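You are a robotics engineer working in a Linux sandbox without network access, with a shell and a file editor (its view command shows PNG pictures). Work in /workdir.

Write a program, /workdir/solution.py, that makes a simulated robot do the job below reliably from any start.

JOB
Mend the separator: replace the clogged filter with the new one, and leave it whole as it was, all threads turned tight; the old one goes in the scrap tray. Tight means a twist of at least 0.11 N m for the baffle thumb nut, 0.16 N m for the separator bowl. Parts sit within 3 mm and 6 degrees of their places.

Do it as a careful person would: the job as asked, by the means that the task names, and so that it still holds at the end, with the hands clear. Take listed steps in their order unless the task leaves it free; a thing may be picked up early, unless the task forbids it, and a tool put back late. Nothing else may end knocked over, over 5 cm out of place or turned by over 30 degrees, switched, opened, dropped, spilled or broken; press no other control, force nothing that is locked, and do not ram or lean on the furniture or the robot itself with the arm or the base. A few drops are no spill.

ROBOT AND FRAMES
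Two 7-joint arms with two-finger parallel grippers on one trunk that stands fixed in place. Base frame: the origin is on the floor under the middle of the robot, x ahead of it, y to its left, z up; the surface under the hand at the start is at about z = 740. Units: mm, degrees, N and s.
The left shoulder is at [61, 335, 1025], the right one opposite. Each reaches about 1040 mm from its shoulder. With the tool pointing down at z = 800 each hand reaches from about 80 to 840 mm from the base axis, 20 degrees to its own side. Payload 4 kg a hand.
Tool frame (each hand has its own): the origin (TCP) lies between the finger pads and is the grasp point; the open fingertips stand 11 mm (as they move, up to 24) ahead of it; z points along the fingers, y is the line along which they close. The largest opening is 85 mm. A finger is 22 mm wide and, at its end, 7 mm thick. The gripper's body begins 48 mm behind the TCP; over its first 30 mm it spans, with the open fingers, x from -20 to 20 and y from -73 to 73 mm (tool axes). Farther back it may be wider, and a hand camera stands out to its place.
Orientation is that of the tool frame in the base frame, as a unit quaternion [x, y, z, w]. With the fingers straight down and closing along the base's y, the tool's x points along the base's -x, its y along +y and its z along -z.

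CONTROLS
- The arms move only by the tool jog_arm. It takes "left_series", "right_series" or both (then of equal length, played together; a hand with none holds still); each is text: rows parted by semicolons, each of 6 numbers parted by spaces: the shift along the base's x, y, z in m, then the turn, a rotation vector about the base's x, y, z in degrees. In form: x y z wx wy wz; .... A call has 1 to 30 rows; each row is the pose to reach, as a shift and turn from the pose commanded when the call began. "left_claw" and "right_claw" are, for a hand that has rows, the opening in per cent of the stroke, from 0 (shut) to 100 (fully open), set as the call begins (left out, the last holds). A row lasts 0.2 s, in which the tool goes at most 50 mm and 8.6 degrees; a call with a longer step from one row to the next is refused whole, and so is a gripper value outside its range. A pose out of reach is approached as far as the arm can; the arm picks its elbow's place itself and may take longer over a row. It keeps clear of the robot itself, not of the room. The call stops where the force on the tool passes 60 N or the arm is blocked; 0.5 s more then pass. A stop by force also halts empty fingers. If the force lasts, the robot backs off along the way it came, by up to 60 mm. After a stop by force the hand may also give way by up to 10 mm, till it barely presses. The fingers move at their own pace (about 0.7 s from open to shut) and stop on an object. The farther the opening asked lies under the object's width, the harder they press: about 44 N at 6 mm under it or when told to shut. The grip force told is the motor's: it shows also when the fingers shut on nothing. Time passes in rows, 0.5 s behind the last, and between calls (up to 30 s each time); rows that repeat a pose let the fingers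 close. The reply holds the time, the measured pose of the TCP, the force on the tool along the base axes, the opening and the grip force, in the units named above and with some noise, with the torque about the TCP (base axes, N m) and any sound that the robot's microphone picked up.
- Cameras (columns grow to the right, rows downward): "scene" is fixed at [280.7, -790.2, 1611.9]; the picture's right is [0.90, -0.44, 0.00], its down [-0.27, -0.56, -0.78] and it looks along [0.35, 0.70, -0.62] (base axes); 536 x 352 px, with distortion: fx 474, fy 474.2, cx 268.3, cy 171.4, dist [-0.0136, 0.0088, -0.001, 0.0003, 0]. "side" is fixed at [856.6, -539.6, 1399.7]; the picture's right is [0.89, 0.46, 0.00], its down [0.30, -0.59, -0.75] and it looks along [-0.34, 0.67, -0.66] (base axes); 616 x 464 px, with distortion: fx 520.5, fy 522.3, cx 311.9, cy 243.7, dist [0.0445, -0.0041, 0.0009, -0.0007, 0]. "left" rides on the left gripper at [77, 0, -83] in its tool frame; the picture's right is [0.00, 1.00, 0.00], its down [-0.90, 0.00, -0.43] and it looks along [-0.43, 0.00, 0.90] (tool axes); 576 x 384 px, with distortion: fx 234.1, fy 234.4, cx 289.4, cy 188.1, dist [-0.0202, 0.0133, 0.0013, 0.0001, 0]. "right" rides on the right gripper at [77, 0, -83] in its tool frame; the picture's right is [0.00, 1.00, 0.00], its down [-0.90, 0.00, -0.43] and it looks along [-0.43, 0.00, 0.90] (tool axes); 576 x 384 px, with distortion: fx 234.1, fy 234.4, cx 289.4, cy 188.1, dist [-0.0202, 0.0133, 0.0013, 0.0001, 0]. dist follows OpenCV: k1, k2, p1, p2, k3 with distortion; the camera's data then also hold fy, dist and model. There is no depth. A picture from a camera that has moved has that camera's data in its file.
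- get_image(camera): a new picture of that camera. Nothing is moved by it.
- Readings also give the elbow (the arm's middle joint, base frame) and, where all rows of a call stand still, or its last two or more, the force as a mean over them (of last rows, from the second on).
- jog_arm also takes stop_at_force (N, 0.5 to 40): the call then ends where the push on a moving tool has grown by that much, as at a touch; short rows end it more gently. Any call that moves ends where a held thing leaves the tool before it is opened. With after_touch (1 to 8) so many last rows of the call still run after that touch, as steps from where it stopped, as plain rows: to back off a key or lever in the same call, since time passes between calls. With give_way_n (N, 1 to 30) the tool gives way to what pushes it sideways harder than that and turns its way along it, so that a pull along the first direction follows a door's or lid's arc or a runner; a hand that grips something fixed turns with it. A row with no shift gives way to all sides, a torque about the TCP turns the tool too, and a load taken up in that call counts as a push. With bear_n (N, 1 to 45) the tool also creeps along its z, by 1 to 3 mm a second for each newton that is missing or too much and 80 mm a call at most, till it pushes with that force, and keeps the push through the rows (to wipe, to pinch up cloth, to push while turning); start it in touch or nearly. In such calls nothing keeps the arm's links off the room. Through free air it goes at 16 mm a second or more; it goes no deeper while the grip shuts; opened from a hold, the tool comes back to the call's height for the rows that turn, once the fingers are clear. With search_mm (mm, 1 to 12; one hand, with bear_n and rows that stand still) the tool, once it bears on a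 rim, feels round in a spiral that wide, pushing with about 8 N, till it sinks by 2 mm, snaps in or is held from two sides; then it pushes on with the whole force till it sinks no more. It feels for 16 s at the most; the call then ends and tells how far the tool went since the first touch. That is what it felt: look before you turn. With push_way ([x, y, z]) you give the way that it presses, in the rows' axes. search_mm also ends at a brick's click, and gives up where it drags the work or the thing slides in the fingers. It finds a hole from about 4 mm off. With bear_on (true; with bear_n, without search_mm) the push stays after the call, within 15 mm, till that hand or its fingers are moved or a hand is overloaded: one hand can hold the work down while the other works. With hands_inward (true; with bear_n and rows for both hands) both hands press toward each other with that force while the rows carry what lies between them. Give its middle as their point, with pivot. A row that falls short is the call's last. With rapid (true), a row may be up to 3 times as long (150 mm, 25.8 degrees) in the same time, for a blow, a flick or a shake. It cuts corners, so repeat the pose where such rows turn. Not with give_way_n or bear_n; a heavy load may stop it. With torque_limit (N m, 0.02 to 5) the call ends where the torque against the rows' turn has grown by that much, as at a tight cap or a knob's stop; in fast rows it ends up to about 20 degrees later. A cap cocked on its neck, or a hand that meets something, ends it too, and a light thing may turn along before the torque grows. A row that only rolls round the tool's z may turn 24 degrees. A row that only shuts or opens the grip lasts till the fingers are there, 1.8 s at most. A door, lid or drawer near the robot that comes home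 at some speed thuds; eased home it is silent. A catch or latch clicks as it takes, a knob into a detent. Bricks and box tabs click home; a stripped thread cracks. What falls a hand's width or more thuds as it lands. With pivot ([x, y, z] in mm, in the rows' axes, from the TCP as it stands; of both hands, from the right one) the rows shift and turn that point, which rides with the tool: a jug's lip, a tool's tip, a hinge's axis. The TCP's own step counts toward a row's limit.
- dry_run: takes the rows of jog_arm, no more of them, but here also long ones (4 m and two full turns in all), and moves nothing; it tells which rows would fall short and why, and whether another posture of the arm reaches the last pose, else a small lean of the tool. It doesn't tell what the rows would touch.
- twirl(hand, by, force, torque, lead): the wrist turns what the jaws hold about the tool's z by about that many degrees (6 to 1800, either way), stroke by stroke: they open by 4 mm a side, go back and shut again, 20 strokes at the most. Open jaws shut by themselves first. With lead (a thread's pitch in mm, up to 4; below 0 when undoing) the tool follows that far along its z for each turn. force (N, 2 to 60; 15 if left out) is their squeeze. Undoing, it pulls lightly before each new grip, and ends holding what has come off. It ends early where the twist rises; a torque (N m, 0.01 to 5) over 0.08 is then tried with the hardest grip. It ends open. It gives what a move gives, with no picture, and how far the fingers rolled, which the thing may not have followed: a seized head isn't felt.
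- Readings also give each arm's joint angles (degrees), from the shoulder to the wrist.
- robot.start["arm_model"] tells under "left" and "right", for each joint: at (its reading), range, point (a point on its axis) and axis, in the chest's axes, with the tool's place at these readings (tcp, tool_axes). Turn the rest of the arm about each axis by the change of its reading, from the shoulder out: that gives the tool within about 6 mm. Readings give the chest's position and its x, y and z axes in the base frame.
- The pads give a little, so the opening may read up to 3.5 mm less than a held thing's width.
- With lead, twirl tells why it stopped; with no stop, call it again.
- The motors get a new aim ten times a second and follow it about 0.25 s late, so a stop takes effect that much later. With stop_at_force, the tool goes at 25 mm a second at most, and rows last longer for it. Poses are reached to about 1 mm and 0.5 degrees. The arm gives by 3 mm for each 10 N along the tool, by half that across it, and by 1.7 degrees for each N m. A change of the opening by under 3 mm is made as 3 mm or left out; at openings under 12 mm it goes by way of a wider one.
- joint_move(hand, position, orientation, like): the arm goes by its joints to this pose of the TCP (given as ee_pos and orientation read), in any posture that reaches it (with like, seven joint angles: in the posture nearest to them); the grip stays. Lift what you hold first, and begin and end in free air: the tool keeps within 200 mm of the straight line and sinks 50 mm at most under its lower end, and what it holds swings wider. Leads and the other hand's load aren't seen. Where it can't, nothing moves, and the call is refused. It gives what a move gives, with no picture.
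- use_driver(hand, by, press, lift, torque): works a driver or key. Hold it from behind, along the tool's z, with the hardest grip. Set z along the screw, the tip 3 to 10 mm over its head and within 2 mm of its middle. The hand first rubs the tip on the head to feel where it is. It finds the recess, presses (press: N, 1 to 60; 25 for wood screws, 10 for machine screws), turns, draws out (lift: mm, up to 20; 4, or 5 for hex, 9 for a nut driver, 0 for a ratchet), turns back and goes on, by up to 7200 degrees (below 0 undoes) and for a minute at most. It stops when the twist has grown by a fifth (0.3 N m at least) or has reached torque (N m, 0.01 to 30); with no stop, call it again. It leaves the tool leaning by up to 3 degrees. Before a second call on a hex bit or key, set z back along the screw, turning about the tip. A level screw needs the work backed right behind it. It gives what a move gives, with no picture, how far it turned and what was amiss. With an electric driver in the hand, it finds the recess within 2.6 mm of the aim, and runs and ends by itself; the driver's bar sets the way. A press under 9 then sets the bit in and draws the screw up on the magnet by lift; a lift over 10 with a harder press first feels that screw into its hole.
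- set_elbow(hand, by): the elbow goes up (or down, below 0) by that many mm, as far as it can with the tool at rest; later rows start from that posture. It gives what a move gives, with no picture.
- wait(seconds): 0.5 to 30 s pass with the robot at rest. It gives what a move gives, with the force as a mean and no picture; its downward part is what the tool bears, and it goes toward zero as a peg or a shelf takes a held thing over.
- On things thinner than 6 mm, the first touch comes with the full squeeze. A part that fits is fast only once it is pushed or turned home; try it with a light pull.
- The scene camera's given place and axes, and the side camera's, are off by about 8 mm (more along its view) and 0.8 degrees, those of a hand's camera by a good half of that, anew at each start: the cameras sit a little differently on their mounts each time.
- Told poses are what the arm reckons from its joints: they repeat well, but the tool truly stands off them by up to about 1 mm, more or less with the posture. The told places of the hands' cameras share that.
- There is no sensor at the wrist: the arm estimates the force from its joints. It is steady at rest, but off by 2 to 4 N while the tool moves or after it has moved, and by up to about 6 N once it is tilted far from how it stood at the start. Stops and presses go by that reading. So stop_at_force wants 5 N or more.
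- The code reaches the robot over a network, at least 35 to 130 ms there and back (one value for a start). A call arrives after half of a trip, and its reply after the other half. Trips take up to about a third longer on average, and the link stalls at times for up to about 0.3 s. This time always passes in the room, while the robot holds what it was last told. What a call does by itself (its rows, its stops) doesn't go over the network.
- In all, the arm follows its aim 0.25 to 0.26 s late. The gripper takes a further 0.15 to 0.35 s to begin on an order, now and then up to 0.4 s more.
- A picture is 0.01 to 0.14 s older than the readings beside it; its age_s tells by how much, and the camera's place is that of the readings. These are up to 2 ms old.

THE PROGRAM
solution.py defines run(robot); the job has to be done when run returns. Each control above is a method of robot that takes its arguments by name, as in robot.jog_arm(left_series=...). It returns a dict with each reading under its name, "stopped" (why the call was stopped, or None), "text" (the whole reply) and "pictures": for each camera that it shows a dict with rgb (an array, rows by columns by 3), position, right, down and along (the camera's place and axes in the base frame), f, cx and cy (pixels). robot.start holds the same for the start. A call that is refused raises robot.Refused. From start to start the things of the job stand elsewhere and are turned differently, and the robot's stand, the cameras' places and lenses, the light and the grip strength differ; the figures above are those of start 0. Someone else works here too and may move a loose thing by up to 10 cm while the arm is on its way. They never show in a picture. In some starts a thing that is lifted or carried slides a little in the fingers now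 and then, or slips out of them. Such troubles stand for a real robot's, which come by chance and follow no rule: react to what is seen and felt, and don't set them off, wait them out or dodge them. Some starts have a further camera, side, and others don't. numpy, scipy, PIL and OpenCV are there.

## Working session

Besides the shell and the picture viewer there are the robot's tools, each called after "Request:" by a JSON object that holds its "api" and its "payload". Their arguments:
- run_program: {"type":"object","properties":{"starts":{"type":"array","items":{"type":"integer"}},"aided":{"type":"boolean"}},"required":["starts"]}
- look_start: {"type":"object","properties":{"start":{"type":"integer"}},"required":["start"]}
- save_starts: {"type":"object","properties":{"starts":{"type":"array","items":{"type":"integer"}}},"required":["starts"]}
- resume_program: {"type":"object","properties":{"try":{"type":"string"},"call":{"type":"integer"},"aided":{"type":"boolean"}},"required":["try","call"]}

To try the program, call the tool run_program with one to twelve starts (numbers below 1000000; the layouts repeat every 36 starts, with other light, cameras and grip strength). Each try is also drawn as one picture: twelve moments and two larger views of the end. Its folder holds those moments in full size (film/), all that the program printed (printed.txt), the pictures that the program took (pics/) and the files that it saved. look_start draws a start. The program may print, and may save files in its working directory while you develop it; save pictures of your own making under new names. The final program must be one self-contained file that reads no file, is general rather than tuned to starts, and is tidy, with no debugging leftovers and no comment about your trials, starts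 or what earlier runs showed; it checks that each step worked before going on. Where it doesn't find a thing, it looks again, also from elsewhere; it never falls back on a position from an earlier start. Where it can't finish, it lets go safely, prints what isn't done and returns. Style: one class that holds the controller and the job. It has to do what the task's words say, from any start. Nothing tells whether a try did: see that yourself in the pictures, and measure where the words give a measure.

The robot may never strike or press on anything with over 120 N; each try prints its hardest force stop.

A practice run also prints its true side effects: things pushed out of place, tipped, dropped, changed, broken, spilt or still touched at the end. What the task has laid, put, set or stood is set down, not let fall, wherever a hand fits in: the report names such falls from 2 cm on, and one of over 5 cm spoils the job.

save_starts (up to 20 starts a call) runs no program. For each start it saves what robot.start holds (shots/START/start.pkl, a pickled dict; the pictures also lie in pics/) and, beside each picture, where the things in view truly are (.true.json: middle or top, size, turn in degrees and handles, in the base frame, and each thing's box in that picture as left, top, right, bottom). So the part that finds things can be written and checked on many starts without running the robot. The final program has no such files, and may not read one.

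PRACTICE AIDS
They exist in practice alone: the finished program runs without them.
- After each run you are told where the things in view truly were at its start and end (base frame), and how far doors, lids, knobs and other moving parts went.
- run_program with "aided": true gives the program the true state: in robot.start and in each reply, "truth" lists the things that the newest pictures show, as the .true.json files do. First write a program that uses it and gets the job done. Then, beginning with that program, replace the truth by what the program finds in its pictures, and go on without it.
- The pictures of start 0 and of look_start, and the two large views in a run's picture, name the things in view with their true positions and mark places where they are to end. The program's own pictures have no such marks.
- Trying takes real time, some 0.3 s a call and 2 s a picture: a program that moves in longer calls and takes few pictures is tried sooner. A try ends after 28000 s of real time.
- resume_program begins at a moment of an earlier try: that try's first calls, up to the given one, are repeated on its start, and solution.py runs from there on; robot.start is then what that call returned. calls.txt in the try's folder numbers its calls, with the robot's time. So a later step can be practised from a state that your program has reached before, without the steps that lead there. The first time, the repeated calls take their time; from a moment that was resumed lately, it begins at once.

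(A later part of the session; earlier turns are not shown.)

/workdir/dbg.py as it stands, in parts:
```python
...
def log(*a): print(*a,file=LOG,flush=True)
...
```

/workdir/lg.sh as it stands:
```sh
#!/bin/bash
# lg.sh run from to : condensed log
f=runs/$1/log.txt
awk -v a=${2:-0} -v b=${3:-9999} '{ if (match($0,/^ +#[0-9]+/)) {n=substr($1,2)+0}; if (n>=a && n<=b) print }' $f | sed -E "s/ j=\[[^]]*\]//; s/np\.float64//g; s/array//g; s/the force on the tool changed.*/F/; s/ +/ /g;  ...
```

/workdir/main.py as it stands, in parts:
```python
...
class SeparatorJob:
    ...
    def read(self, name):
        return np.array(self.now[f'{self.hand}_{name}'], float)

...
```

```bash
cd /workdir; grep -n "^> tighten\|^< tighten" runs/017_start0/log.txt; W=150 ./lg.sh 017_start0 205 330 | grep -v "^ #.* wait" | sed 's/jog_arm//'
```

```text
365:> tighten ['nut'] call 279
537:< tighten ['nut'] None 
615:> tighten ['bowl'] call 457
834:< tighten ['bowl'] None 
 #205 [1] t=388.2 p=[665.3, -48.5, 866.1] F=[-1.2, 0.7, -0.3] Tz=0.08 gap=22.1/36.3 {} ['HOLD new [ 0.4 -0. -0.1] tilt 1']
 #206 [1] t=389.0 p=[664.0, -46.9, 865.7] F=[-1.5, 0.7, 0.3] Tz=0.04 gap=22.1/36.1 {} ['HOLD new [-0. -0.6 0.4] tilt 1']
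 #208 [1] t=390.9 p=[665.2, -47.8, 865.9] F=[-2.3, 1.2, 0.8] Tz=0.03 gap=22.1/36.7 {} ['HOLD new [ 0.8 -0.3 -0.3] tilt 1']
 #210 [1] t=392.8 p=[664.2, -48.1, 865.6] F=[-1.2, 1.0, 0.0] Tz=-0.01 gap=22.1/36.6 {} ['HOLD new [ 0.6 -0.6 0.4] tilt 1']
 #212 [1] t=394.6 p=[664.4, -47.2, 865.0] F=[-0.4, 1.3, 0.2] Tz=-0.09 gap=22.1/36.5 {} ['HOLD new [ 0.3 0.1 -0.3] tilt 0']
 #214 [24] t=397.4 p=[664.7, -46.7, 863.1] F=[-1.2, 1.0, 1.4] Tz=-0.05 gap=22.1/36.2 {'stop_at_force': 6} ['HOLD new [ 0.3 -0.3 -0.2] tilt 1', 
< lower [(44.07)] True 831.73
 #215 [1] t=398.2 p=[664.4, -47.0, 865.5] F=[-1.2, 0.8, -0.1] Tz=-0.06 gap=22.1/36.2 {} ['HOLD new [ 0.6 -0.5 0.3] tilt 1']
 #216 [1] t=399.2 p=[663.1, -47.4, 865.7] F=[-1.5, 1.2, -1.2] Tz=-0.06 gap=22.1/36.4 {} ['HOLD new [ 0.7 0.2 -0.5] tilt 1']
 #218 [24] t=402.2 p=[663.6, -49.0, 861.1] F=[-2.0, -0.3, 0.3] Tz=0.1 gap=22.1/36.0 {'stop_at_force': 6} ['HOLD new [ 0.4 -0.7 -0.2] tilt 0', "
< lower [(44.19)] True 829.79
 #219 [1] t=403.3 p=[663.7, -47.6, 866.3] F=[-2.1, 0.2, -1.4] Tz=-0.06 gap=22.1/36.5 {} ['HOLD new [ 0. -0.2 0. ] tilt 1']
 #220 [1] t=404.1 p=[662.2, -47.1, 865.8] F=[-1.5, -0.2, -0.7] Tz=-0.06 gap=22.1/36.3 {} ['HOLD new [ 0.7 -0.6 -0.4] tilt 1']
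 #222 [1] t=405.9 p=[661.8, -49.4, 866.3] F=[-1.4, 1.0, -0.4] Tz=0.0 gap=22.1/36.5 {} ['HOLD new [ 0.1 -0.1 0. ] tilt 0']
 #224 [1] t=407.8 p=[662.0, -48.6, 866.2] F=[-1.5, 0.3, -0.1] Tz=-0.07 gap=22.1/36.5 {} ['HOLD new [ 0.9 -0. -0. ] tilt 1']
 #226 [1] t=409.7 p=[663.1, -48.9, 865.3] F=[-1.2, 0.7, 0.2] Tz=-0.07 gap=22.1/36.3 {} ['HOLD new [ 0.8 -0.4 0.1] tilt 1']
 #228 [1] t=411.5 p=[662.9, -48.0, 866.3] F=[-0.8, -0.6, -0.1] Tz=-0.1 gap=22.1/36.4 {} ['HOLD new [-0. -0.8 -0. ] tilt 0']
 #230 [24] t=414.7 p=[662.8, -49.2, 860.8] F=[-0.9, 1.0, -0.9] Tz=-0.01 gap=22.1/36.5 {'stop_at_force': 6} ['HOLD new [ 0.8 0.4 -0.4] tilt 1', 
< lower [(44.65)] True 829.40
 #231 [1] t=415.5 p=[662.6, -48.1, 865.6] F=[-1.0, 1.2, -2.0] Tz=-0.07 gap=22.1/36.7 {} ['HOLD new [ 0.3 -0.6 -0.7] tilt 1']
 #232 [1] t=416.3 p=[663.0, -48.5, 865.1] F=[-0.9, 2.8, -0.1] Tz=0.01 gap=22.1/35.8 {} ['HOLD new [ 0.9 0.1 -0.1] tilt 1']
 #234 [1] t=418.1 p=[662.7, -50.0, 865.4] F=[0.3, 3.3, -0.7] Tz=-0.04 gap=22.1/36.9 {} ['HOLD new [ 0.3 -0.6 0.1] tilt 0']
 #236 [1] t=420.0 p=[663.8, -49.7, 866.2] F=[0.5, 2.5, -0.6] Tz=-0.13 gap=22.1/36.6 {} ['HOLD new [-0. -0.4 -0.1] tilt 0']
 #238 [1] t=421.9 p=[663.5, -50.0, 865.0] F=[0.5, 2.2, -0.1] Tz=-0.02 gap=22.1/36.8 {} ['HOLD new [ 0.5 -0.6 -0.3] tilt 1']
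 #240 [1] t=423.7 p=[663.0, -49.5, 865.7] F=[1.4, 1.9, 0.0] Tz=-0.12 gap=22.1/36.3 {} ['HOLD new [-0.2 -0.2 0.4] tilt 0']
 #242 [24] t=430.2 p=[662.5, -49.6, 830.4] F=[-0.3, 0.0, 2.4] Tz=-0.02 gap=22.1/36.7 {'stop_at_force': 6} ['HOLD new [ 0.3 -0.3 0.1] tilt 0']
 #243 [6] t=432.0 p=[662.7, -49.7, 825.3] F=[-2.4, -1.3, 6.9] Tz=-0.07 gap=22.1/36.1 {'stop_at_force': 6} ['HOLD new [ 0.1 -0.4 0. ] tilt 0']
< lower [(44.16)] False 793.97
 #244 [1] t=433.6 p=[662.6, -49.8, 825.2] F=[-0.9, -0.4, 2.4] Tz=-0.06 gap=33.6/0.0 {claw: 40.0} 
< lay_on ['new filter'] None 
 #245 [2] t=434.7 p=[662.4, -49.3, 849.5] F=[1.3, 1.2, -0.1] Tz=-0.08 gap=33.6/0.0 {} 
 LOOK 247 [662.5 -49.6 849.2 15.09 6.1 ] [('bowl', [595.0, -171.0, 783.0], 0), ('nut', [576.0, 40.0, 754.0], 0), ('old filter', [669.0, 183.0, 765.0],
< seen_on_stud ['new filter'] 795.87 
> fetch ['nut'] call 247
> pick_from_mat ['nut'] call 247
< plan_grip ['nut'] [576.76 40.45 773.51 30.03 0. ] 
 #248 [1] t=437.1 p=[662.5, -49.6, 849.2] F=[1.1, 1.2, -0.1] Tz=-0.08 gap=37.5/0.0 {claw: 44.70} 
 #249 [1] t=437.9 p=[662.3, -49.0, 864.9] F=[-1.0, 2.6, -1.0] Tz=-0.05 gap=37.5/0.1 {} 
 #250 [8] t=440.1 p=[576.8, 40.7, 808.6] F=[-0.2, 0.8, 0.7] Tz=0.04 gap=37.5/0.0 {} 
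 LOOK 252 [577. 40.4 809.1 30.13 0.11] [('bowl', [595.0, -171.0, 783.0], 0), ('nut', [576.0, 40.0, 754.0], 0), ('old filter', [669.0, 183.0, 765.0], 0
< note_loose_things [] ['bowl', 'nut'] ({'bowl': ([ 595.39, -170.35, 783.25, 0. , 0. ]), 'nut': ([576.19, 41.15, 754. , 0. , 0. ]), 'old filter': ([66
 #253 [1] t=442.7 p=[575.7, 40.9, 809.2] F=[0.4, 0.5, 0.2] Tz=0.1 gap=37.5/0.0 {} 
 #255 [8] t=446.0 p=[576.5, 41.2, 773.2] F=[0.3, 0.3, 0.6] Tz=0.07 gap=37.5/0.0 {'stop_at_force': 8} 
 LOOK 258 [576.4 41.1 773.1 30.13 0.11] [('bowl', [595.0, -171.0, 783.0], 0), ('nut', [576.0, 40.0, 754.0], 0), ('old filter', [669.0, 183.0, 765.0], 
 #259 [1] t=449.4 p=[576.5, 41.2, 773.3] F=[0.6, 0.2, 1.3] Tz=0.06 gap=26.0/39.3 {claw: 18.82} 
< take ['nut'] None (([-0.52, -0.36, 19.3 ]), (0.1))
 LOOK 261 [576.5 41.2 773.3 30.13 0.08] [('bowl', [595.0, -171.0, 783.0], 0), ('nut', [575.0, 41.0, 754.0], 0), ('old filter', [669.0, 183.0, 765.0], 
< refit_hold [] None ('nut', ([-0.52, 0. , 19.3 ]), (0.1), ([576.07, 40.95, 754. , 30.13, 0. ]))
< pick_from_mat ['nut'] True 
< fetch ['nut'] None 
> lay_on ['nut'] call 261
 #262 [1] t=451.6 p=[576.2, 41.2, 786.3] F=[-0.1, 0.9, -1.5] Tz=0.07 gap=26.0/39.3 {} ['HOLD nut [-0.7 -0.4 -0. ] tilt 0']
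 #263 [10] t=454.2 p=[665.7, -47.7, 862.0] F=[-0.7, 0.8, -1.1] Tz=0.05 gap=26.0/39.4 {} ['HOLD nut [-0.3 -0.1 -0.3] tilt 0']
 LOOK 265 [665.6 -47.6 862.2 30.13 0.11] [('bowl', [595.0, -171.0, 783.0], 0), ('nut', [665.0, -48.0, 843.0], 0), ('old filter', [669.0, 183.0, 765.0]
< refind_head [] None [664.69 -48.28 784. 90.19 0. ]
< refit_hold [] None ('nut', ([-0.52, 0. , 19.3 ]), (0.1), ([665.18, -47.84, 842.9 , 30.13, -0.03]))
 #266 [1] t=456.2 p=[665.6, -47.8, 859.8] F=[-0.8, 1.2, 0.9] Tz=0.13 gap=26.0/39.5 {} ['HOLD nut [-1. -0.6 -0.5] tilt 0']
 #268 [1] t=458.0 p=[664.3, -48.2, 860.5] F=[-0.4, 0.7, 1.1] Tz=0.01 gap=26.0/39.3 {'stop_at_force': 7} ['HOLD nut [-1. -0. 0.2] tilt 0']
 #269 [1] t=458.8 p=[664.3, -48.0, 860.1] F=[0.0, 0.9, 1.0] Tz=0.02 gap=26.0/39.2 {} ['HOLD nut [-0.6 -0.7 -0.2] tilt 0']
 #270 [1] t=459.6 p=[664.3, -48.0, 860.2] F=[-0.1, 0.8, 1.0] Tz=0.0 gap=26.0/40.2 {} ['HOLD nut [-0.6 -0.7 -0.1] tilt 0']
 #272 [1] t=461.4 p=[664.8, -48.4, 859.4] F=[-1.0, 0.6, 1.3] Tz=-0.01 gap=26.0/39.6 {} ['HOLD nut [-0.5 0.1 0.1] tilt 0']
 #274 [1] t=463.3 p=[665.3, -47.6, 859.4] F=[-0.3, 0.3, 0.8] Tz=-0.02 gap=26.0/39.5 {} ['HOLD nut [-0.8 -0.3 0.1] tilt 0']
 #276 [1] t=465.2 p=[665.5, -47.9, 859.8] F=[-0.6, 0.1, 0.8] Tz=0.0 gap=26.0/39.3 {} ['HOLD nut [-0.9 -0.7 -0.5] tilt 0']
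 #278 [8] t=468.5 p=[665.8, -48.7, 853.0] F=[0.2, -0.5, -2.5] Tz=-0.02 gap=26.0/39.8 {'stop_at_force': 6} ['HOLD nut [-0.3 -0.2 -0.3] tilt 0', 
< lower [(10.99)] True 827.7
 #279 [1] t=469.7 p=[665.0, -47.9, 854.6] F=[-0.3, 0.7, -0.6] Tz=-0.02 gap=37.5/0.1 {claw: 44.70} 
< lay_on ['nut'] None 
> tighten ['nut'] call 279
 #280 [1] t=470.4 p=[663.9, -47.4, 854.3] F=[-0.5, 0.3, -0.7] Tz=0.02 gap=37.5/0.0 {} 
 #282 [1] t=472.3 p=[665.0, -48.1, 853.3] F=[-0.6, 0.3, 0.1] Tz=0.04 gap=37.5/0.0 {} 
 #284 [1] t=474.2 p=[664.5, -48.8, 852.4] F=[-0.6, -0.1, -0.6] Tz=0.02 gap=37.5/0.0 {'stop_at_force': 10} 
 #286 [1] t=476.1 p=[664.5, -48.8, 852.6] F=[-0.7, 0.0, -0.6] Tz=0.01 gap=37.5/0.1 {claw: 42.35} 
 #287 [8] t=479.1 p=[665.2, -48.5, 853.2] F=[0.2, 2.5, -0.6] Tz=-0.06 gap=37.5/0.1 {} 
 #288 [1] t=480.3 p=[665.0, -48.5, 853.5] F=[-0.4, 2.0, 0.0] Tz=0.02 gap=25.5/38.3 {claw: 18.82} 
 #289 [15] t=486.2 p=[664.5, -48.2, 852.2] F=[0.0, -1.3, 0.4] Tz=0.02 gap=25.3/37.7 {'torque_limit': 0.15} 
 #290 [1] t=487.4 p=[664.3, -47.8, 851.5] F=[0.6, -0.5, -0.9] Tz=0.13 gap=36.3/0.1 {claw: 42.35} 
 #291 [14] t=492.7 p=[664.7, -48.0, 852.4] F=[-0.2, 1.0, -0.6] Tz=0.01 gap=36.3/0.1 {} 
 #292 [1] t=494.0 p=[664.7, -48.1, 852.3] F=[-0.2, 0.5, -0.4] Tz=0.04 gap=26.0/37.3 {claw: 18.82} 
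 #293 [15] t=499.2 p=[664.6, -48.0, 851.4] F=[0.3, -0.7, 0.0] Tz=0.0 gap=26.0/36.5 {'torque_limit': 0.15} 
 #294 [1] t=500.4 p=[664.8, -48.0, 850.2] F=[0.4, 0.9, 0.3] Tz=0.09 gap=35.6/0.2 {claw: 42.35} 
 #295 [14] t=505.6 p=[664.5, -48.2, 851.1] F=[-1.9, 0.9, -1.4] Tz=0.02 gap=35.6/0.0 {} 
 #296 [1] t=507.2 p=[664.4, -48.5, 851.6] F=[-1.5, 0.0, -1.5] Tz=0.01 gap=25.5/38.4 {claw: 18.82} 
 #297 [15] t=512.4 p=[664.9, -48.3, 850.8] F=[-0.4, -0.2, 1.3] Tz=0.01 gap=25.5/37.8 {'torque_limit': 0.15} 
 #298 [1] t=513.6 p=[664.6, -48.0, 849.8] F=[-1.0, 0.5, -0.2] Tz=0.07 gap=36.3/0.1 {claw: 42.35} 
 #299 [14] t=519.0 p=[664.2, -48.2, 849.8] F=[-1.2, 0.5, -0.4] Tz=-0.01 gap=36.3/0.1 {} 
 #300 [1] t=521.1 p=[664.4, -48.4, 850.8] F=[-1.0, 0.3, -0.8] Tz=0.03 gap=25.5/43.7 {claw: 18.82} 
 #301 [15] t=526.2 p=[664.5, -48.4, 849.7] F=[-0.8, -1.2, 2.6] Tz=-0.01 gap=25.3/42.8 {'torque_limit': 0.15} 
 #302 [1] t=527.6 p=[664.4, -47.5, 848.7] F=[0.4, 1.0, 0.1] Tz=0.02 gap=36.3/0.0 {claw: 42.35} 
 #303 [14] t=533.0 p=[665.2, -48.4, 849.4] F=[-1.3, -0.6, -0.5] Tz=0.09 gap=36.3/0.1 {} 
 #304 [1] t=534.2 p=[665.2, -48.6, 849.0] F=[-1.1, -1.2, -0.7] Tz=0.04 gap=26.0/37.4 {claw: 18.82} 
 #305 [15] t=539.6 p=[665.0, -47.0, 848.3] F=[-0.4, -0.1, -1.2] Tz=0.15 gap=26.0/37.2 {'torque_limit': 0.15} 
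 #306 [1] t=540.8 p=[664.9, -47.9, 848.1] F=[-0.7, 0.9, -1.3] Tz=0.1 gap=35.6/0.1 {claw: 42.35} 
 #307 [14] t=546.1 p=[665.0, -48.1, 848.3] F=[-0.7, 0.9, -0.3] Tz=-0.04 gap=35.6/0.0 {} 
 #308 [1] t=547.3 p=[665.0, -48.5, 848.3] F=[-1.4, -0.2, -0.4] Tz=-0.05 gap=25.5/38.3 {claw: 18.82} 
 #309 [15] t=549.5 p=[664.8, -47.7, 848.4] F=[-0.3, 0.9, -0.8] Tz=0.02 gap=25.5/38.4 {'torque_limit': 0.15} ['stopped in row 5 (right hand): th
> snug ['nut'] call 309
 #310 [1] t=550.7 p=[664.9, -47.8, 848.4] F=[-0.5, 1.1, -1.1] Tz=0.01 gap=36.3/0.0 {claw: 42.35} 
 #311 [2] t=551.7 p=[665.0, -49.0, 845.5] F=[-0.6, 1.6, -0.6] Tz=-0.04 gap=36.3/0.0 {} 
 #312 [5] t=553.3 p=[665.1, -49.0, 845.4] F=[-0.5, 1.5, -0.4] Tz=-0.04 gap=36.3/0.1 {} 
< twist [] -0.04 
 #313 [1] t=554.5 p=[664.8, -49.1, 845.5] F=[-1.2, 1.3, -0.2] Tz=0.03 gap=25.5/39.3 {claw: 18.82} 
 #314 [2] t=555.5 p=[664.9, -48.9, 845.5] F=[-0.3, 1.1, -1.0] Tz=0.01 gap=25.5/38.9 {} 
 #315 [5] t=557.0 p=[664.9, -49.0, 845.5] F=[-0.1, 1.3, -1.1] Tz=0.02 gap=25.5/39.6 {} 
< twist [] 0.02 
 #316 [2] t=558.0 p=[664.9, -48.9, 845.4] F=[0.3, 1.5, -0.2] Tz=-0.01 gap=25.5/39.3 {} 
 #317 [5] t=559.6 p=[665.0, -49.0, 845.5] F=[0.3, 1.5, -0.4] Tz=-0.01 gap=25.5/39.3 {} 
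< twist [] -0.01 
 #318 [2] t=560.6 p=[664.9, -48.9, 845.4] F=[-0.1, 1.5, 0.0] Tz=0.06 gap=25.5/39.5 {} 
 #319 [5] t=562.2 p=[665.0, -48.9, 845.4] F=[-0.2, 1.6, -0.2] Tz=0.07 gap=25.5/38.8 {} 
< twist [] 0.07 
 #320 [2] t=563.1 p=[665.0, -48.9, 845.4] F=[-1.3, 0.5, 0.5] Tz=-0.04 gap=25.5/39.3 {} 
 #321 [5] t=564.7 p=[665.0, -48.9, 845.4] F=[-1.3, 0.5, 0.7] Tz=-0.03 gap=25.5/39.6 {} 
< twist [] -0.03 
 #322 [2] t=565.7 p=[665.0, -48.9, 845.4] F=[-1.2, 0.4, 1.0] Tz=0.15 gap=25.5/39.1 {} 
 #323 [5] t=567.3 p=[665.0, -48.9, 845.4] F=[-1.2, 0.5, 1.0] Tz=0.15 gap=25.5/39.5 {} 
< twist [] 0.15 
 #324 [2] t=568.3 p=[665.1, -48.9, 845.4] F=[-0.6, 0.5, 1.1] Tz=0.08 gap=25.5/38.9 {} 
 #325 [5] t=569.9 p=[665.1, -48.9, 845.4] F=[-0.9, 0.1, 1.0] Tz=0.08 gap=25.5/38.9 {} 
< twist [] 0.08 
 #326 [2] t=570.8 p=[665.1, -48.9, 845.4] F=[-1.7, -0.2, 1.2] Tz=0.13 gap=25.5/38.5 {} 
 #327 [5] t=572.4 p=[665.1, -48.9, 845.4] F=[-1.9, 0.1, 1.3] Tz=0.12 gap=25.5/39.0 {} 
< twist [] 0.12 
 #328 [2] t=573.4 p=[665.2, -48.9, 845.4] F=[-1.6, -0.2, 0.5] Tz=0.01 gap=25.5/38.5 {} 
 #329 [5] t=575.0 p=[665.2, -48.9, 845.4] F=[-1.4, -0.2, 0.6] Tz=0.0 gap=25.5/38.9 {} 
< twist [] 0.0 
 #330 [2] t=576.0 p=[665.2, -48.9, 845.3] F=[-1.5, -0.3, 0.8] Tz=0.08 gap=25.5/38.7 {} 
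```

```bash
cd /workdir; for r in 017_start6 017_start7 017_start3 017_start4 017_start0; do echo == $r; python3 - $r <<'E'
import re,sys
L=open(f'runs/{sys.argv[1]}/log.txt').read().split('\n')
on=False; out=''
for l in L:
    if l.startswith('> tighten'): on=True; out+='\n'+l+' '
    elif l.startswith('< tighten'): on=False
    elif on:
        if 'torque_limit' in l:
            m=re.search(r'stopped in row (\d+)',l); n=re.search(r'jog_arm\[(\d+)\]',l).group(1)
            out+=f" S{m.group(1) if m else ''}/{n}({re.search(r'Tz=(\S+)',l).group(1)})"
        elif l.startswith('< twist'): out+=' '+l.split()[-1]
        elif l.startswith('< snug'): out+=' ='+l.split()[-1]+'\n'
        elif l.startswith('> snug'): out+=' ['+l.split()[-1]+']'
        elif l.startswith('< seen_on'): out+=l
print(out[:2600])
E
done; grep -l twirl runs/*/calls.txt
```

```text
== 017_start6

> tighten ['nut'] call 218  S3/15(0.1) [226] 0.22 0.16 0.19 0.12 0.32 0.42 0.1 0.34 0.15 0.23 0.27 0.04 0.2 0.03 0.17 0.16 =False
 S/15(0.27) S13/15(-0.05) [268] 0.09 0.21 0.05 0.28 0.14 0.12 -0.07 0.11 0.24 0.24 0.06 0.1 0.23 0.11 0.15 0.25 =False
 S/15(0.12) S3/15(0.05) [310] 0.32 0.14 0.26 0.19 0.1 0.13 0.06 0.14 0.14 0.22 0.25 0.24 0.2 -0.01 0.12 0.28 =False
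 S6/15(0.26) [348] 0.27 0.16 0.16 0.04 0.2 0.17 0.0 0.11 0.21 0.11 0.07 0.1 0.14 0.1 -0.04 0.16 =False
 S/15(0.25) S7/15(0.08) [390] 0.11 0.2 -0.03 0.23 0.09 0.25 0.1 -0.01 0.17 0.06 0.34 0.09 0.04 0.42 0.42 =True
< seen_on_stud ['nut'] 821.5895889622265 
== 017_start7

> tighten ['nut'] call 224  S7/15(0.01) [232] 0.01 0.01 -0.1 -0.03 -0.1 -0.06 -0.1 -0.07 -0.09 -0.14 -0.06 0.17 0.05 -0.12 -0.1 -0.1 =False
 S3/15(-0.03) [270] 0.05 0.09 -0.2 0.03 -0.02 -0.18 -0.1 -0.11 0.07 0.04 0.06 -0.06 0.01 -0.07 -0.12 0.01 =False
 S/15(0.03) S5/15(-0.04) [312] -0.04 -0.03 -0.15 -0.05 -0.13 -0.08 0.02 0.09 0.1 0.24 0.24 =True
< seen_on_stud ['nut'] 825.5582348945912 
> tighten ['bowl'] call 390  S/15(0.04) S15/15(0.19) [405] 0.04 0.02 -0.01 -0.02 -0.17 -0.03 0.05 0.0 -0.05 0.02 0.13 0.03 -0.12 -0.13 -0.1 -0.1 =False
 S4/24(-0.06) [443] -0.01 0.25 0.09 0.08 -0.01 0.0 0.08 0.01 -0.12 -0.16 -0.26 -0.14 0.07 -0.1 0.03 -0.03 =False
 S/24(-0.13) S6/8(0.01) [482] -0.2 -0.07 0.09 0.08 0.12 0.0 0.1 0.05 -0.03 0.02 0.01 -0.15 -0.12 0.06 -0.08 -0.03 =False
 S11/24(-0.23) [520] 0.03 0.34 0.21 0.67 0.64 =True
< seen_on_stud ['bowl'] 784.579751084405 
== 017_start3

> tighten ['nut'] call 213  S/15(0.29) S/15(0.11) S/15(0.05) S4/15(0.08) [235] 0.15 0.05 0.01 0.05 0.15 0.25 0.2 0.15 0.11 0.18 0.18 0.15 0.04 0.1 0.25 0.27 =False
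 S3/15(0.1) [273] 0.23 0.13 0.29 0.46 0.37 0.25 0.32 0.14 0.09 0.08 0.17 0.17 0.02 0.24 0.25 0.13 =False
 S3/15(0.21) [311] 0.2 0.17 0.12 0.02 0.21 0.11 0.14 0.21 0.29 0.35 0.27 0.06 0.1 -0.01 0.15 0.11 =False
 S3/15(0.16) [349] 0.33 0.26 0.35 0.34 0.27 0.3 0.31 0.22 0.08 0.2 0.35 0.27 0.33 0.22 0.15 0.25 =False
 S4/15(0.12) [387] 0.33 0.09 0.13 0.17 0.26 0.13 0.0 -0.04 0.04 0.11 0.02 0.22 0.19 0.2 0.08 0.11 =False
 S4/15(0.18) [425] 0.38 0.25 0.29 0.34 0.25 0.24 0.28 0.19 0.11 0.06 0.14 0.22 0.15 0.09 0.02 0.0 =False
 S4/15(0.26) [463] 0.36 0.38 0.34 0.28 0.27 0.3 0.3 0.12 0.21 0.12 0.16 0.19 0.21 0.31 0.16 0.19 =False
 S/15(0.1) S3/15(0.05) [505] 0.07 0.15 0.2 0.14 0.18 0.31 0.3 0.2 0.12 0.08 0.16 0.15 0.17 0.17 0.07 0.22 =False
 S3/15(0.27) [543] 0.24 0.17 0.11 0.21 0.1 0.23 0.22 0.17 0.15 0.24 0.12 0.04 0.02 0.03 -0.01 0.04 =False
 S/15(0.11) S5/24(0.32) [585] 0.48 0.52 0.26 0.31 0.36 0.33 0.35 0.47 0.49 0.35 0.25 0.27 0.26 0.23 0.34 0.4 =False
 S3/24(-0.07) [623] 0.23 0.57 0.54 =True
< seen_on_stud ['nut'] 819.6743787735198 
> tighten ['bowl'] call 664  S3/15(0.22) [674] 0.22 0.28 0.26 0.14 0.05 0.1 0.24 -0.02 0.07 0.14 -0.03 0.15 0.13 0.11 0.21 0.37 =False
 S/15(0.17) S3/15(0.17) [716] 0.23 0.15 0.24 0.29 0.25 0.17 0.12 0.12 0.33 0.16 0.25 0.37 0.27 0.29 0.2 0.17 =False
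 S11/15(0.17) [754] 0.27 0.31 0.21 0.37 0.23 0.23 0.28 0.23 0.2 0.28 0.16 0.02 0.04 0.12 0.38 0.26 =False
 S5/15(0.21) [792] 0.23 0.13 0.13 0.14 0.34 0.39 0.24 0.23 0.31 0.3 0.3 0.17 0.17 0.26 0.33 0.24 =False
 S14/24(0.28) [830] 0.36 0.13 0.2 0.01 0.21 0.05 0.05 0.13 0.13 0.18 0.27 0.29 0.29 0.21 0.19 0.21 =False
 S14/24(0.15) [868] 0.32 0.19 0.25 0.3 0.38 0.35 0.21 0.26 0.2 0.23 0.24 0.26 0.35 0.54 1.0 1.0 =True
< seen_on_stud ['bowl'] 783.5541576133546 
== 017_start4

> tighten ['nut'] call 225  S/15(-0.1) S4/15(-0.16) [237] -0.02 0.04 0.01 0.04 0.12 0.09 -0.04 -0.06 -0.13 -0.13 -0.13 -0.07 -0.11 -0.1 -0.11 -0.23 =False
 S/15(-0.15) S/15(-0.3) S14/15(0.03) [283] 0.05 0.07 0.06 0.04 0.07 0.04 -0.02 -0.09 -0.16 -0.12 -0.2 -0.16 -0.15 -0.15 -0.17 -0.15 =False
 S/15(-0.19) S/15(-0.1) S/24(-0.27) S4/7(-0.17) [330] -0.18 -0.02 -0.03 -0.17 -0.08 -0.13 -0.2 -0.25 -0.23 -0.23 -0.2 -0.21 -0.2 -0.19 -0.17 0.0 =False
 S18/24(-0.15) [368] -0.09 0.03 -0.02 -0.05 -0.03 0.0 -0.01 -0.02 -0.03 -0.06 0.07 -0.03 0.0 0.02 -0.01 -0.03 =False
 S3/24(-0.51) [406] -0.25 -0.14 -0.14 -0.19 -0.06 -0.13 -0.06 0.01 -0.04 -0.08 -0.2 -0.23 -0.08 -0.04 -0.12 -0.02 =False
 S3/24(-0.33) [444] -0.25 -0.08 -0.07 -0.07 -0.09 -0.08 0.05 0.0 =True
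< seen_on_stud ['nut'] 819.76590277959 
> tighten ['bowl'] call 504  S3/15(-0.19) [515] -0.1 -0.12 -0.08 -0.13 -0.08 -0.15 -0.15 -0.11 -0.17 -0.17 -0.13 -0.19 -0.18 -0.17 -0.16 -0.15 =False
 S12/15(-0.23) [553] -0.28 -0.23 -0.06 -0.14 -0.02 -0.06 -0.01 0.02 -0.09 -0.19 -0.07 -0.12 -0.23 -0.21 -0.13 -0.13 =False
 S/15(-0.15) S3/15(-0.21) [595] -0.14 -0.26 -0.12 -0.1 -0.07 -0.11 -0.11 -0.14 -0.18 -0.16 -0.14 -0.13 -0.1 -0.14 -0.15 -0.09 =False
 S4/15(-0.09) [633] 0.01 -0.16 -0.19 -0.22 -0.11 -0.13 -0.03 -0.03 0.08 -0.02 0.06 -0.01 -0.07 -0.03 0.03 -0.05 =False
 S/24(-0.07) S/8(-0.24) S4/24(-0.23) [676] -0.06 0.08 0.08 0.06 0.09 0.33 0.37 =True
< seen_on_stud ['bowl'] 783.799700727187 
== 017_start0

> tighten ['nut'] call 279  S/15(0.02) S/15(0.0) S/15(0.01) S/15(-0.01) S/15(0.15) S5/15(0.02) [309] -0.04 0.02 -0.01 0.07 -0.03 0.15 0.08 0.12 0.0 0.07 0.01 -0.06 0.0 -0.03 0.07 0.06 =False
 S/15(-0.01) S/24(0.09) S/9(0.07) S14/24(-0.12) [356] 0.2 0.06 0.1 0.1 0.19 0.19 0.16 0.22 0.27 0.22 0.25 0.13 0.11 0.08 0.12 0.33 =False
 S3/24(-0.09) [394] 0.01 0.27 0.34 0.24 =True
< seen_on_stud ['nut'] 819.355443511758 
> tighten ['bowl'] call 457  S/15(0.06) S7/15(-0.08) [471] 0.05 -0.01 0.13 0.12 0.03 0.09 0.01 0.08 0.0 0.12 -0.05 -0.04 0.03 0.06 0.06 -0.05 =False
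 S/15(0.0) S5/24(-0.08) [513] 0.12 0.06 -0.09 -0.05 -0.05 0.07 -0.04 0.03 0.03 -0.05 0.04 -0.08 0.05 0.0 0.0 0.02 =False
 S6/24(-0.03) [551] 0.04 -0.03 -0.02 -0.02 0.09 -0.01 0.11 0.02 0.08 -0.02 0.08 0.02 -0.15 0.06 0.0 -0.05 =False
 S22/24(-0.16) [589] 0.09 0.23 0.26 0.38 0.16 0.28 0.63 0.62 =True
< seen_on_stud ['bowl'] 783.6876644938205 
runs/004_start0/calls.txt
runs/006_start0/calls.txt
runs/007_start0/calls.txt
runs/008_start0/calls.txt
runs/012_start0/calls.txt
```

```bash
cd /workdir; python3 - <<'E'
import re,glob
for f in sorted(glob.glob('runs/017_*/log.txt')):
    prev=None; print(f)
    for l in open(f):
        m=re.search(r'#(\d+).*HOLD (\w+) \[(.*?)\] tilt (\S+?)[\'"]',l)
        if m:
            o=[float(x) for x in m.group(3).split()]; 
            if prev is None or prev[0]!=m.group(2) or max(abs(a-b) for a,b in zip(o,prev[1]))>1.8 or abs(float(m.group(4))-prev[2])>3:
                print('   ',m.group(1),m.group(2),o,m.group(4),end=';')
                prev=(m.group(2),o,float(m.group(4)))
    print()
E
grep -c "^< lower" runs/017_*/log.txt
```

```text
runs/017_start0/log.txt
    58 bow [0.6, 0.0, -1.0] 0;    117 nut [0.6, 0.1, 0.2] 0;    137 nut [-1.3, 0.3, 0.4] 0;    149 old [-0.1, 0.3, -0.2] 0;    156 old [-0.3, -0.2, 0.0] 18;    184 new [0.3, -0.5, -0.1] 0;    260 nut [-0.9, -0.6, -0.0] 0;    438 bow [-0.3, -0.1, -0.8] 0;
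runs/017_start1/log.txt
    55 bow [1.0, 0.3, -0.3] 1;    112 nut [-0.7, -0.2, -1.2] 1;    131 old [-0.6, -0.6, 0.1] 0;    138 old [-0.3, -0.5, 0.5] 6;    160 new [0.9, 0.0, -0.1] 0;    198 nut [0.1, -0.4, 0.0] 0;
runs/017_start2/log.txt
    54 bow [-0.0, -0.4, -0.1] 0;    111 nut [0.0, 0.4, 0.8] 1;    132 old [-0.7, 0.0, 0.0] 0;    139 old [-0.6, -0.2, 0.2] 18;    164 new [1.3, -0.3, 0.0] 0;    213 nut [0.7, -0.6, 0.0] 0;
runs/017_start3/log.txt
    55 bow [-0.2, -0.2, -0.2] 0;    112 nut [-0.9, -0.6, -0.4] 1;    131 old [-0.2, 0.2, 0.1] 1;    138 old [0.3, 0.1, -0.0] 12;    160 new [-0.2, -0.6, -0.0] 0;    192 nut [0.3, -0.5, -0.0] 0;    649 bow [-0.5, 0.0, 0.3] 0;
runs/017_start4/log.txt
    56 bow [0.4, -0.4, -0.4] 0;    113 nut [0.1, -0.2, 1.4] 0;    132 old [-0.1, 0.0, -0.5] 0;    139 old [-0.5, 0.7, -0.7] 6;    161 new [1.7, 0.4, -0.1] 0;    212 nut [0.2, 0.4, 0.0] 0;    487 bow [-2.0, 0.0, 0.3] 0;
runs/017_start5/log.txt
    56 bow [0.3, 0.2, -0.1] 0;    113 nut [0.0, -0.2, -0.1] 0;    132 old [-0.9, 0.2, -1.1] 0;    139 old [-0.8, -0.1, 0.1] 24;
runs/017_start6/log.txt
    54 bow [-0.3, 0.1, -0.4] 0;    111 nut [-1.0, 0.1, -0.5] 0;    134 old [0.1, -0.0, -0.5] 0;    141 old [-0.1, 0.4, 0.2] 18;    167 new [1.9, 0.1, -0.0] 0;    205 nut [1.0, 0.0, -0.0] 0;
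runs/017_start7/log.txt
    54 bow [1.4, 0.5, -0.0] 0;    111 nut [0.6, 0.5, 0.5] 0;    130 old [1.2, 0.8, -0.5] 0;    137 old [0.4, 1.3, 0.1] 18;    159 new [2.0, 1.2, -1.0] 0;    203 nut [1.4, 0.6, -0.0] 0;    363 bow [-2.3, 1.0, 0.2] 0;
runs/017_start0/log.txt:12
runs/017_start1/log.txt:5
runs/017_start2/log.txt:5
runs/017_start3/log.txt:6
runs/017_start4/log.txt:7
runs/017_start5/log.txt:3
runs/017_start6/log.txt:5
runs/017_start7/log.txt:7
```

```bash
cd /workdir; for s in 1 2 5; do echo == $s; grep -B7 "^Traceback" runs/017_start$s/log.txt | cut -c1-420; done; echo; tail -3 runs/017_start1/calls.txt | cut -c1-600; echo == 6; W=220 ./lg.sh 017_start6 425 452 | grep -v "^ #.* wait"
```

```text
== 1
< snug ['nut'] False 
      #258 jog_arm[1] t=446.6 p=[665.2, -150.7, 846.2] F=[0.0, 1.6, 0.2] Tz=0.15 gap=36.4/0.0 j=[24, 54, 17, 58, -15, 70, -10] {'right_claw': 42.35294117647059} 
      #259 jog_arm[9] t=449.7 p=[665.6, -150.8, 851.8] F=[-0.3, -0.8, -0.4] Tz=0.2 gap=36.4/0.0 j=[-3, 64, -55, 56, 48, 79, 116] {} 
      #260 jog_arm[1] t=450.9 p=[665.6, -150.7, 851.6] F=[-0.3, -0.1, -0.6] Tz=0.09 gap=25.9/36.1 j=[-3, 64, -54, 56, 48, 79, 116] {'right_claw': 18.823529411764707} 
      #261 jog_arm[15] t=456.9 p=[665.4, -150.9, 850.6] F=[-0.5, -1.0, -1.7] Tz=0.28 gap=25.9/35.4 j=[38, 61, 56, 59, -48, 80, -108] {'torque_limit': 0.15} ['stopped in row 15 (right hand): the torque grew by the amount asked; the commanded pose is now the measured one']
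> snug ['nut'] call 261
      #262 jog_arm[1] t=458.1 p=[665.4, -151.0, 850.7] F=[-0.2, -1.1, -1.7] Tz=0.27 gap=36.0/0.1 j=[38, 61, 56, 59, -48, 80, -108] {'right_claw': 42.35294117647059} 
Traceback (most recent call last):
== 2
      #238 wait[] t=409.5 p=[713.9, -99.9, 853.5] F=[-1.0, 1.0, -0.4] Tz=-0.29 gap=38.4/0.1 j=[19, 65, -2, 33, 1, 82, -5]  
      #239 jog_arm[1] t=410.9 p=[714.0, -100.0, 853.4] F=[0.5, 1.6, 0.1] Tz=-0.25 gap=35.7/0.1 j=[19, 65, -2, 32, 1, 83, -4] {'right_claw': 42.35294117647059} 
      #240 jog_arm[8] t=414.1 p=[712.8, -100.6, 852.1] F=[-0.8, 0.8, -1.4] Tz=-0.19 gap=35.7/0.1 j=[11, 68, -38, 32, 35, 85, 130] {} 
      #241 jog_arm[1] t=415.5 p=[713.0, -99.6, 852.5] F=[-0.8, 1.6, 0.0] Tz=-0.11 gap=25.5/24.4 j=[11, 68, -38, 32, 35, 86, 130] {'right_claw': 18.823529411764707} 
      #242 jog_arm[15] t=421.8 p=[713.6, -100.6, 851.6] F=[-0.8, 0.5, 2.2] Tz=-0.08 gap=25.5/24.8 j=[26, 65, 26, 34, -24, 83, -117] {'torque_limit': 0.15} ['stopped in row 15 (right hand): the torque grew by the amount asked; the commanded pose is now the measured one']
> snug ['nut'] call 242
      #243 jog_arm[1] t=422.9 p=[713.5, -100.5, 851.4] F=[-0.7, 1.5, 0.5] Tz=-0.03 gap=35.7/0.1 j=[26, 65, 26, 34, -24, 83, -117] {'right_claw': 42.35294117647059} 
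Traceback (most recent call last):
== 5
      #143 jog_arm[6] t=298.9 p=[607.8, 274.2, 785.4] F=[-2.5, -0.8, 4.7] Tz=0.08 gap=22.1/23.1 j=[50, 71, -6, 36, 17, 51, -29] {'stop_at_force': 6} ['HOLD old [-0.5 -0.2 -0.1] tilt 24']
< lower [np.float64(8.898304728620019)] False 751.7060030179117
      #144 jog_arm[1] t=300.4 p=[607.6, 274.1, 785.2] F=[-1.1, 1.4, -0.6] Tz=0.04 gap=34.0/0.1 j=[50, 71, -6, 36, 17, 51, -29] {'right_claw': 40.0} 
      #145 jog_arm[2] t=301.4 p=[607.1, 274.1, 808.8] F=[0.1, 0.8, -1.7] Tz=-0.1 gap=34.0/0.2 j=[49, 70, -6, 35, 17, 54, -28] {} 
< land [752.0] None 
      #146 jog_arm[1] t=302.1 p=[607.4, 274.3, 816.2] F=[-1.5, 0.6, -0.8] Tz=-0.17 gap=34.0/0.0 j=[50, 69, -6, 35, 17, 55, -28] {} 
      #147 jog_arm[7] t=303.4 p=[554.5, 276.5, 845.9] F=[0.6, 2.7, 0.3] Tz=-0.08 gap=34.0/0.1 j=[59, 64, 4, 42, 18, 57, -54] {} ['right hand out of reach, approached as far as the arm can: row 4 (row 4: the arm would meet the other arm; short by 7.0 mm and 2.0 degrees)']
Traceback (most recent call last):

260 450.9 s jog_arm
261 456.9 s jog_arm
262 458.1 s jog_arm
== 6
 #426 jog_arm[1] t=707.6 p=[712.8, -99.9, 860.3] F=[-1.0, -0.7, 0.6] Tz=0.11 gap=52.4/0.0 {claw: 61.17} 
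 #427 jog_arm[1] t=708.3 p=[712.9, -100.0, 863.0] F=[0.2, -0.8, -0.8] Tz=0.02 gap=52.4/0.0 {} 
 #428 jog_arm[8] t=710.5 p=[681.3, -221.0, 849.0] F=[-1.1, -0.8, 0.8] Tz=0.15 gap=52.4/0.0 {} 
 LOOK 430 [ 681.2 -220.9 848.9 0.12 -0.46] [('bowl', [680.0, -221.0, 783.0], 0), ('nut', [714.0, -100.0, 828.0], 0), ('old filter', [718.0, 130.0, 765.0], 0), ('new filter', [714.0, -100.0, 807.0], 0)]
< note_loose_things [] [] ({'bowl': ([ 681.5 , -220.8 , 783.25, 0. , 0. ]), 'old filter': ([714.75, 128.95, 765. , 0. , 0. ]), 'new filter': ([712.99, -99.49, 807. , 0. , 0. ]), 'nut': ([713.12, -99.62, 826. , 0. , 0. ])
< pick_from_mat ['bowl'] False 
> locate ['bowl'] call 430
 #431 jog_arm[1] t=713.4 p=[681.3, -220.9, 849.0] F=[-0.7, 0.1, -0.4] Tz=0.15 gap=85.3/0.1 {claw: 100.0} 
 #432 jog_arm[1] t=714.2 p=[680.6, -221.0, 857.9] F=[-1.1, 0.0, -0.5] Tz=-0.03 gap=85.3/0.0 {} 
 #433 jog_arm[6] t=716.0 p=[595.3, -221.5, 894.3] F=[-2.0, -0.5, 0.0] Tz=0.19 gap=85.3/0.1 {} 
 LOOK 435 [ 595.5 -221.4 894. -0.24 19.81] [('bowl', [680.0, -221.0, 783.0], 0), ('nut', [714.0, -100.0, 828.0], 0), ('old filter', [718.0, 130.0, 765.0], 0), ('new filter', [714.0, -100.0, 807.0], 0)]
< note_loose_things [] ['bowl'] ({'bowl': ([ 678.9 , -220.65, 783.25, 0. , 0. ]), 'old filter': ([714.75, 128.95, 765. , 0. , 0. ]), 'new filter': ([712.99, -99.49, 807. , 0. , 0. ]), 'nut': ([713.12, -99.62, 826. , 0. ,
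< locate ['bowl'] None 
> pick_from_mat ['bowl'] call 435
< plan_grip ['bowl'] [ 678.9 -220.65 783.64 -0.09 0. ] 
 #436 jog_arm[1] t=718.8 p=[595.5, -221.4, 894.0] F=[-1.9, -0.4, 0.3] Tz=0.19 gap=52.4/0.0 {claw: 61.17} 
 #437 jog_arm[7] t=720.8 p=[678.6, -221.2, 849.0] F=[-1.2, -0.8, 0.8] Tz=0.22 gap=52.4/0.0 {} 
 LOOK 439 [ 678.6 -221.1 849.3 -0.23 -0.11] [('bowl', [680.0, -221.0, 783.0], 0), ('nut', [714.0, -100.0, 828.0], 0), ('old filter', [718.0, 130.0, 765.0], 0), ('new filter', [714.0, -100.0, 807.0], 0)]
< note_loose_things [] [] ({'bowl': ([ 678.9 , -220.65, 783.25, 0. , 0. ]), 'old filter': ([714.75, 128.95, 765. , 0. , 0. ]), 'new filter': ([712.99, -99.49, 807. , 0. , 0. ]), 'nut': ([713.12, -99.62, 826. , 0. , 0. ])
< pick_from_mat ['bowl'] False 
> locate ['bowl'] call 439
 #440 jog_arm[1] t=723.5 p=[678.6, -221.2, 849.2] F=[-1.7, 0.1, 0.4] Tz=0.1 gap=85.3/0.0 {claw: 100.0} 
 #441 jog_arm[1] t=724.3 p=[678.8, -221.1, 858.5] F=[-1.1, -0.8, -0.2] Tz=0.0 gap=85.3/0.2 {} 
 #442 jog_arm[6] t=726.2 p=[592.7, -221.0, 894.2] F=[-0.3, -0.5, -0.3] Tz=0.07 gap=85.3/0.0 {} 
 LOOK 444 [ 592.8 -221. 893.9 -0.12 19.81] [('bowl', [680.0, -221.0, 783.0], 0), ('nut', [714.0, -100.0, 828.0], 0), ('old filter', [718.0, 130.0, 765.0], 0), ('new filter', [714.0, -100.0, 807.0], 0)]
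< note_loose_things [] ['bowl'] ({'bowl': ([ 678.73, -220.67, 783.25, 0. , 0. ]), 'old filter': ([714.75, 128.95, 765. , 0. , 0. ]), 'new filter': ([712.99, -99.49, 807. , 0. , 0. ]), 'nut': ([713.12, -99.62, 826. , 0. ,
< locate ['bowl'] None 
> pick_from_mat ['bowl'] call 444
< plan_grip ['bowl'] [ 678.73 -220.67 783.64 -0.09 0. ] 
 #445 jog_arm[1] t=729.0 p=[592.9, -221.0, 894.0] F=[-0.3, -0.4, 0.0] Tz=0.07 gap=52.4/0.0 {claw: 61.17} 
 #446 jog_arm[7] t=731.0 p=[678.4, -220.9, 849.3] F=[-0.8, -0.4, -0.1] Tz=0.03 gap=52.4/0.1 {} 
 LOOK 448 [ 678.4 -220.9 849.5 -0.34 -0.12] [('bowl', [680.0, -221.0, 783.0], 0), ('nut', [714.0, -100.0, 828.0], 0), ('old filter', [718.0, 130.0, 765.0], 0), ('new filter', [714.0, -100.0, 807.0], 0)]
< note_loose_things [] [] ({'bowl': ([ 678.73, -220.67, 783.25, 0. , 0. ]), 'old filter': ([714.75, 128.95, 765. , 0. , 0. ]), 'new filter': ([712.99, -99.49, 807. , 0. , 0. ]), 'nut': ([713.12, -99.62, 826. , 0. , 0. ])
< pick_from_mat ['bowl'] False 
> locate ['bowl'] call 448
 #449 jog_arm[1] t=733.7 p=[678.4, -220.8, 849.5] F=[-1.0, -0.4, 0.1] Tz=0.05 gap=85.3/0.0 {claw: 100.0} 
 #450 jog_arm[1] t=734.5 p=[679.1, -221.3, 858.4] F=[-1.3, -1.5, 0.2] Tz=-0.01 gap=85.3/0.0 {} 
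 #451 jog_arm[6] t=736.3 p=[592.3, -221.0, 893.7] F=[-1.0, -1.1, 0.5] Tz=0.07 gap=85.3/0.0 {} 
 LOOK 453 [ 592.6 -220.9 894. -0.4 19.81] [('bowl', [680.0, -221.0, 783.0], 0), ('nut', [714.0, -100.0, 828.0], 0), ('old filter', [718.0, 130.0, 765.0], 0), ('new filter', [714.0, -100.0, 807.0], 0)]
< note_loose_things [] ['bowl'] ({'bowl': ([ 679.04, -220.87, 783.25, 0. , 0. ]), 'old filter': ([714.75, 128.95, 765. , 0. , 0. ]), 'new filter': ([712.99, -99.49, 807. , 0. , 0. ]), 'nut': ([713.12, -99.62, 826. , 0. ,
< locate ['bowl'] None 
> pick_from_mat ['bowl'] call 453
< plan_grip ['bowl'] [ 679.04 -220.87 783.64 -0.09 0. ] 
```

```bash
cd /workdir; for r in 004 006 007 008 012; do echo == $r; grep -i -A1 "twirl" runs/${r}_start0/printed.txt | cut -c1-330 | head -8; done; grep -l -i "left the\|slipped\|leaves the tool\|has left" runs/*/printed.txt
```

```text
== 004
twirl t 48.4 pos [665.3, -49.8, 822.3] q [0.013, 1.0, 0.0, 0.004] F [-0.6, 0.9, -0.3] T [-0.11, -0.14, 0.0] gap 59.6 0.0 j [14.2, 64.3, -32.8, 47.0, 30.6, 74.6, 140.0] stop None []
    TEXT: ['fingers rolled: -180.0', 'strokes: 4']
--
twirl t 80.6 pos [664.9, -50.4, 823.5] q [0.013, 1.0, 0.003, 0.005] F [0.6, 0.9, -0.2] T [-0.13, 0.14, -0.02] gap 58.9 0.1 j [14.1, 63.8, -31.8, 47.8, 29.5, 73.8, 140.4] stop None []
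    TEXT: ['fingers rolled: -180.0', 'strokes: 3']
--
twirl t 112.5 pos [664.7, -50.3, 826.1] q [0.011, 1.0, 0.003, 0.004] F [-0.2, 1.2, -0.2] T [-0.22, 0.01, -0.05] gap 58.9 0.1 j [14.4, 63.6, -31.2, 47.2, 28.7, 74.3, 141.2] stop None []
    TEXT: ['fingers rolled: -180.0', 'strokes: 3']
== 006
twirl t 70.2 pos [665.2, -49.7, 823.5] q [-0.176, 0.984, 0.002, 0.003] F [-0.6, 0.9, 0.1] T [-0.12, -0.11, -0.08] gap 58.9 0.1 j [13.4, 64.8, -35.3, 46.8, 32.7, 75.3, 161.1] stop None []
    TEXT: ['fingers rolled: -561.0', 'strokes: 5']
--
twirl t 123.7 pos [665.0, -50.4, 832.4] q [-0.172, 0.985, 0.003, 0.0] F [0.0, 1.1, -2.3] T [-0.2, 0.12, -0.03] gap 40.0 42.8 j [13.7, 64.2, -34.2, 45.9, 31.1, 76.4, 161.6] stop it has come off its thread and is still held []
    TEXT: ['fingers rolled: -540.0', 'strokes: 4', 'stopped: it has come off its thread and is still held']
--
twirl t 214.7 pos [665.4, -51.0, 849.0] q [-0.173, 0.985, 0.0, -0.003] F [-1.0, 0.5, 0.0] T [-0.18, -0.14, 0.0] gap 38.9 0.1 j [14.7, 63.4, -32.8, 43.6, 29.5, 79.1, 162.9] stop None []
    TEXT: ['fingers rolled: -740.0', 'strokes: 5']
== 007
twirl t 357.1 pos [664.8, -50.1, 859.8] q [-0.168, 0.986, -0.001, -0.002] F [-0.9, 0.7, -1.7] T [-0.15, -0.01, -0.08] gap 26.0 43.7 j [15.0, 62.7, -32.4, 42.7, 28.9, 80.4, 162.7] stop it has come off its thread and is still held []
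    TEXT: ['fingers rolled: -720.0', 'strokes: 5', 'stopped: it has come off its thread and is still held']
== 008
== 012
twirl t 513.0 pos [665.3, -47.8, 851.1] q [-0.418, 0.908, -0.007, -0.003] F [0.4, 1.3, -0.9] T [-0.2, 0.05, -0.01] gap 38.0 0.1 j [32.5, 60.6, 22.3, 44.2, -18.9, 78.1, -147.5] stop None []
    TEXT: ['fingers rolled: 1030.0', 'strokes: 6']
--
twirl t 573.5 pos [663.7, -48.7, 851.1] q [-0.335, 0.942, -0.005, 0.0] F [-1.3, -0.8, -0.8] T [0.1, -0.11, 0.01] gap 38.0 0.0 j [33.9, 60.3, 26.5, 46.0, -22.9, 77.5, -155.7] stop None []
    TEXT: ['fingers rolled: 730.0', 'strokes: 5']
--
twirl t 624.8 pos [664.6, -49.3, 850.4] q [0.897, 0.442, 0.0, 0.008] F [-1.3, 1.3, 0.2] T [-0.25, -0.11, 0.07] gap 38.0 0.1 j [22.1, 59.9, -9.4, 44.9, 9.3, 75.7, 23.3] stop the twist at the wrist rose to the torque asked for []
    TEXT: ['fingers rolled: 399.0', 'strokes: 5', 'stopped: the twist at the wrist rose to the torque asked for']
```

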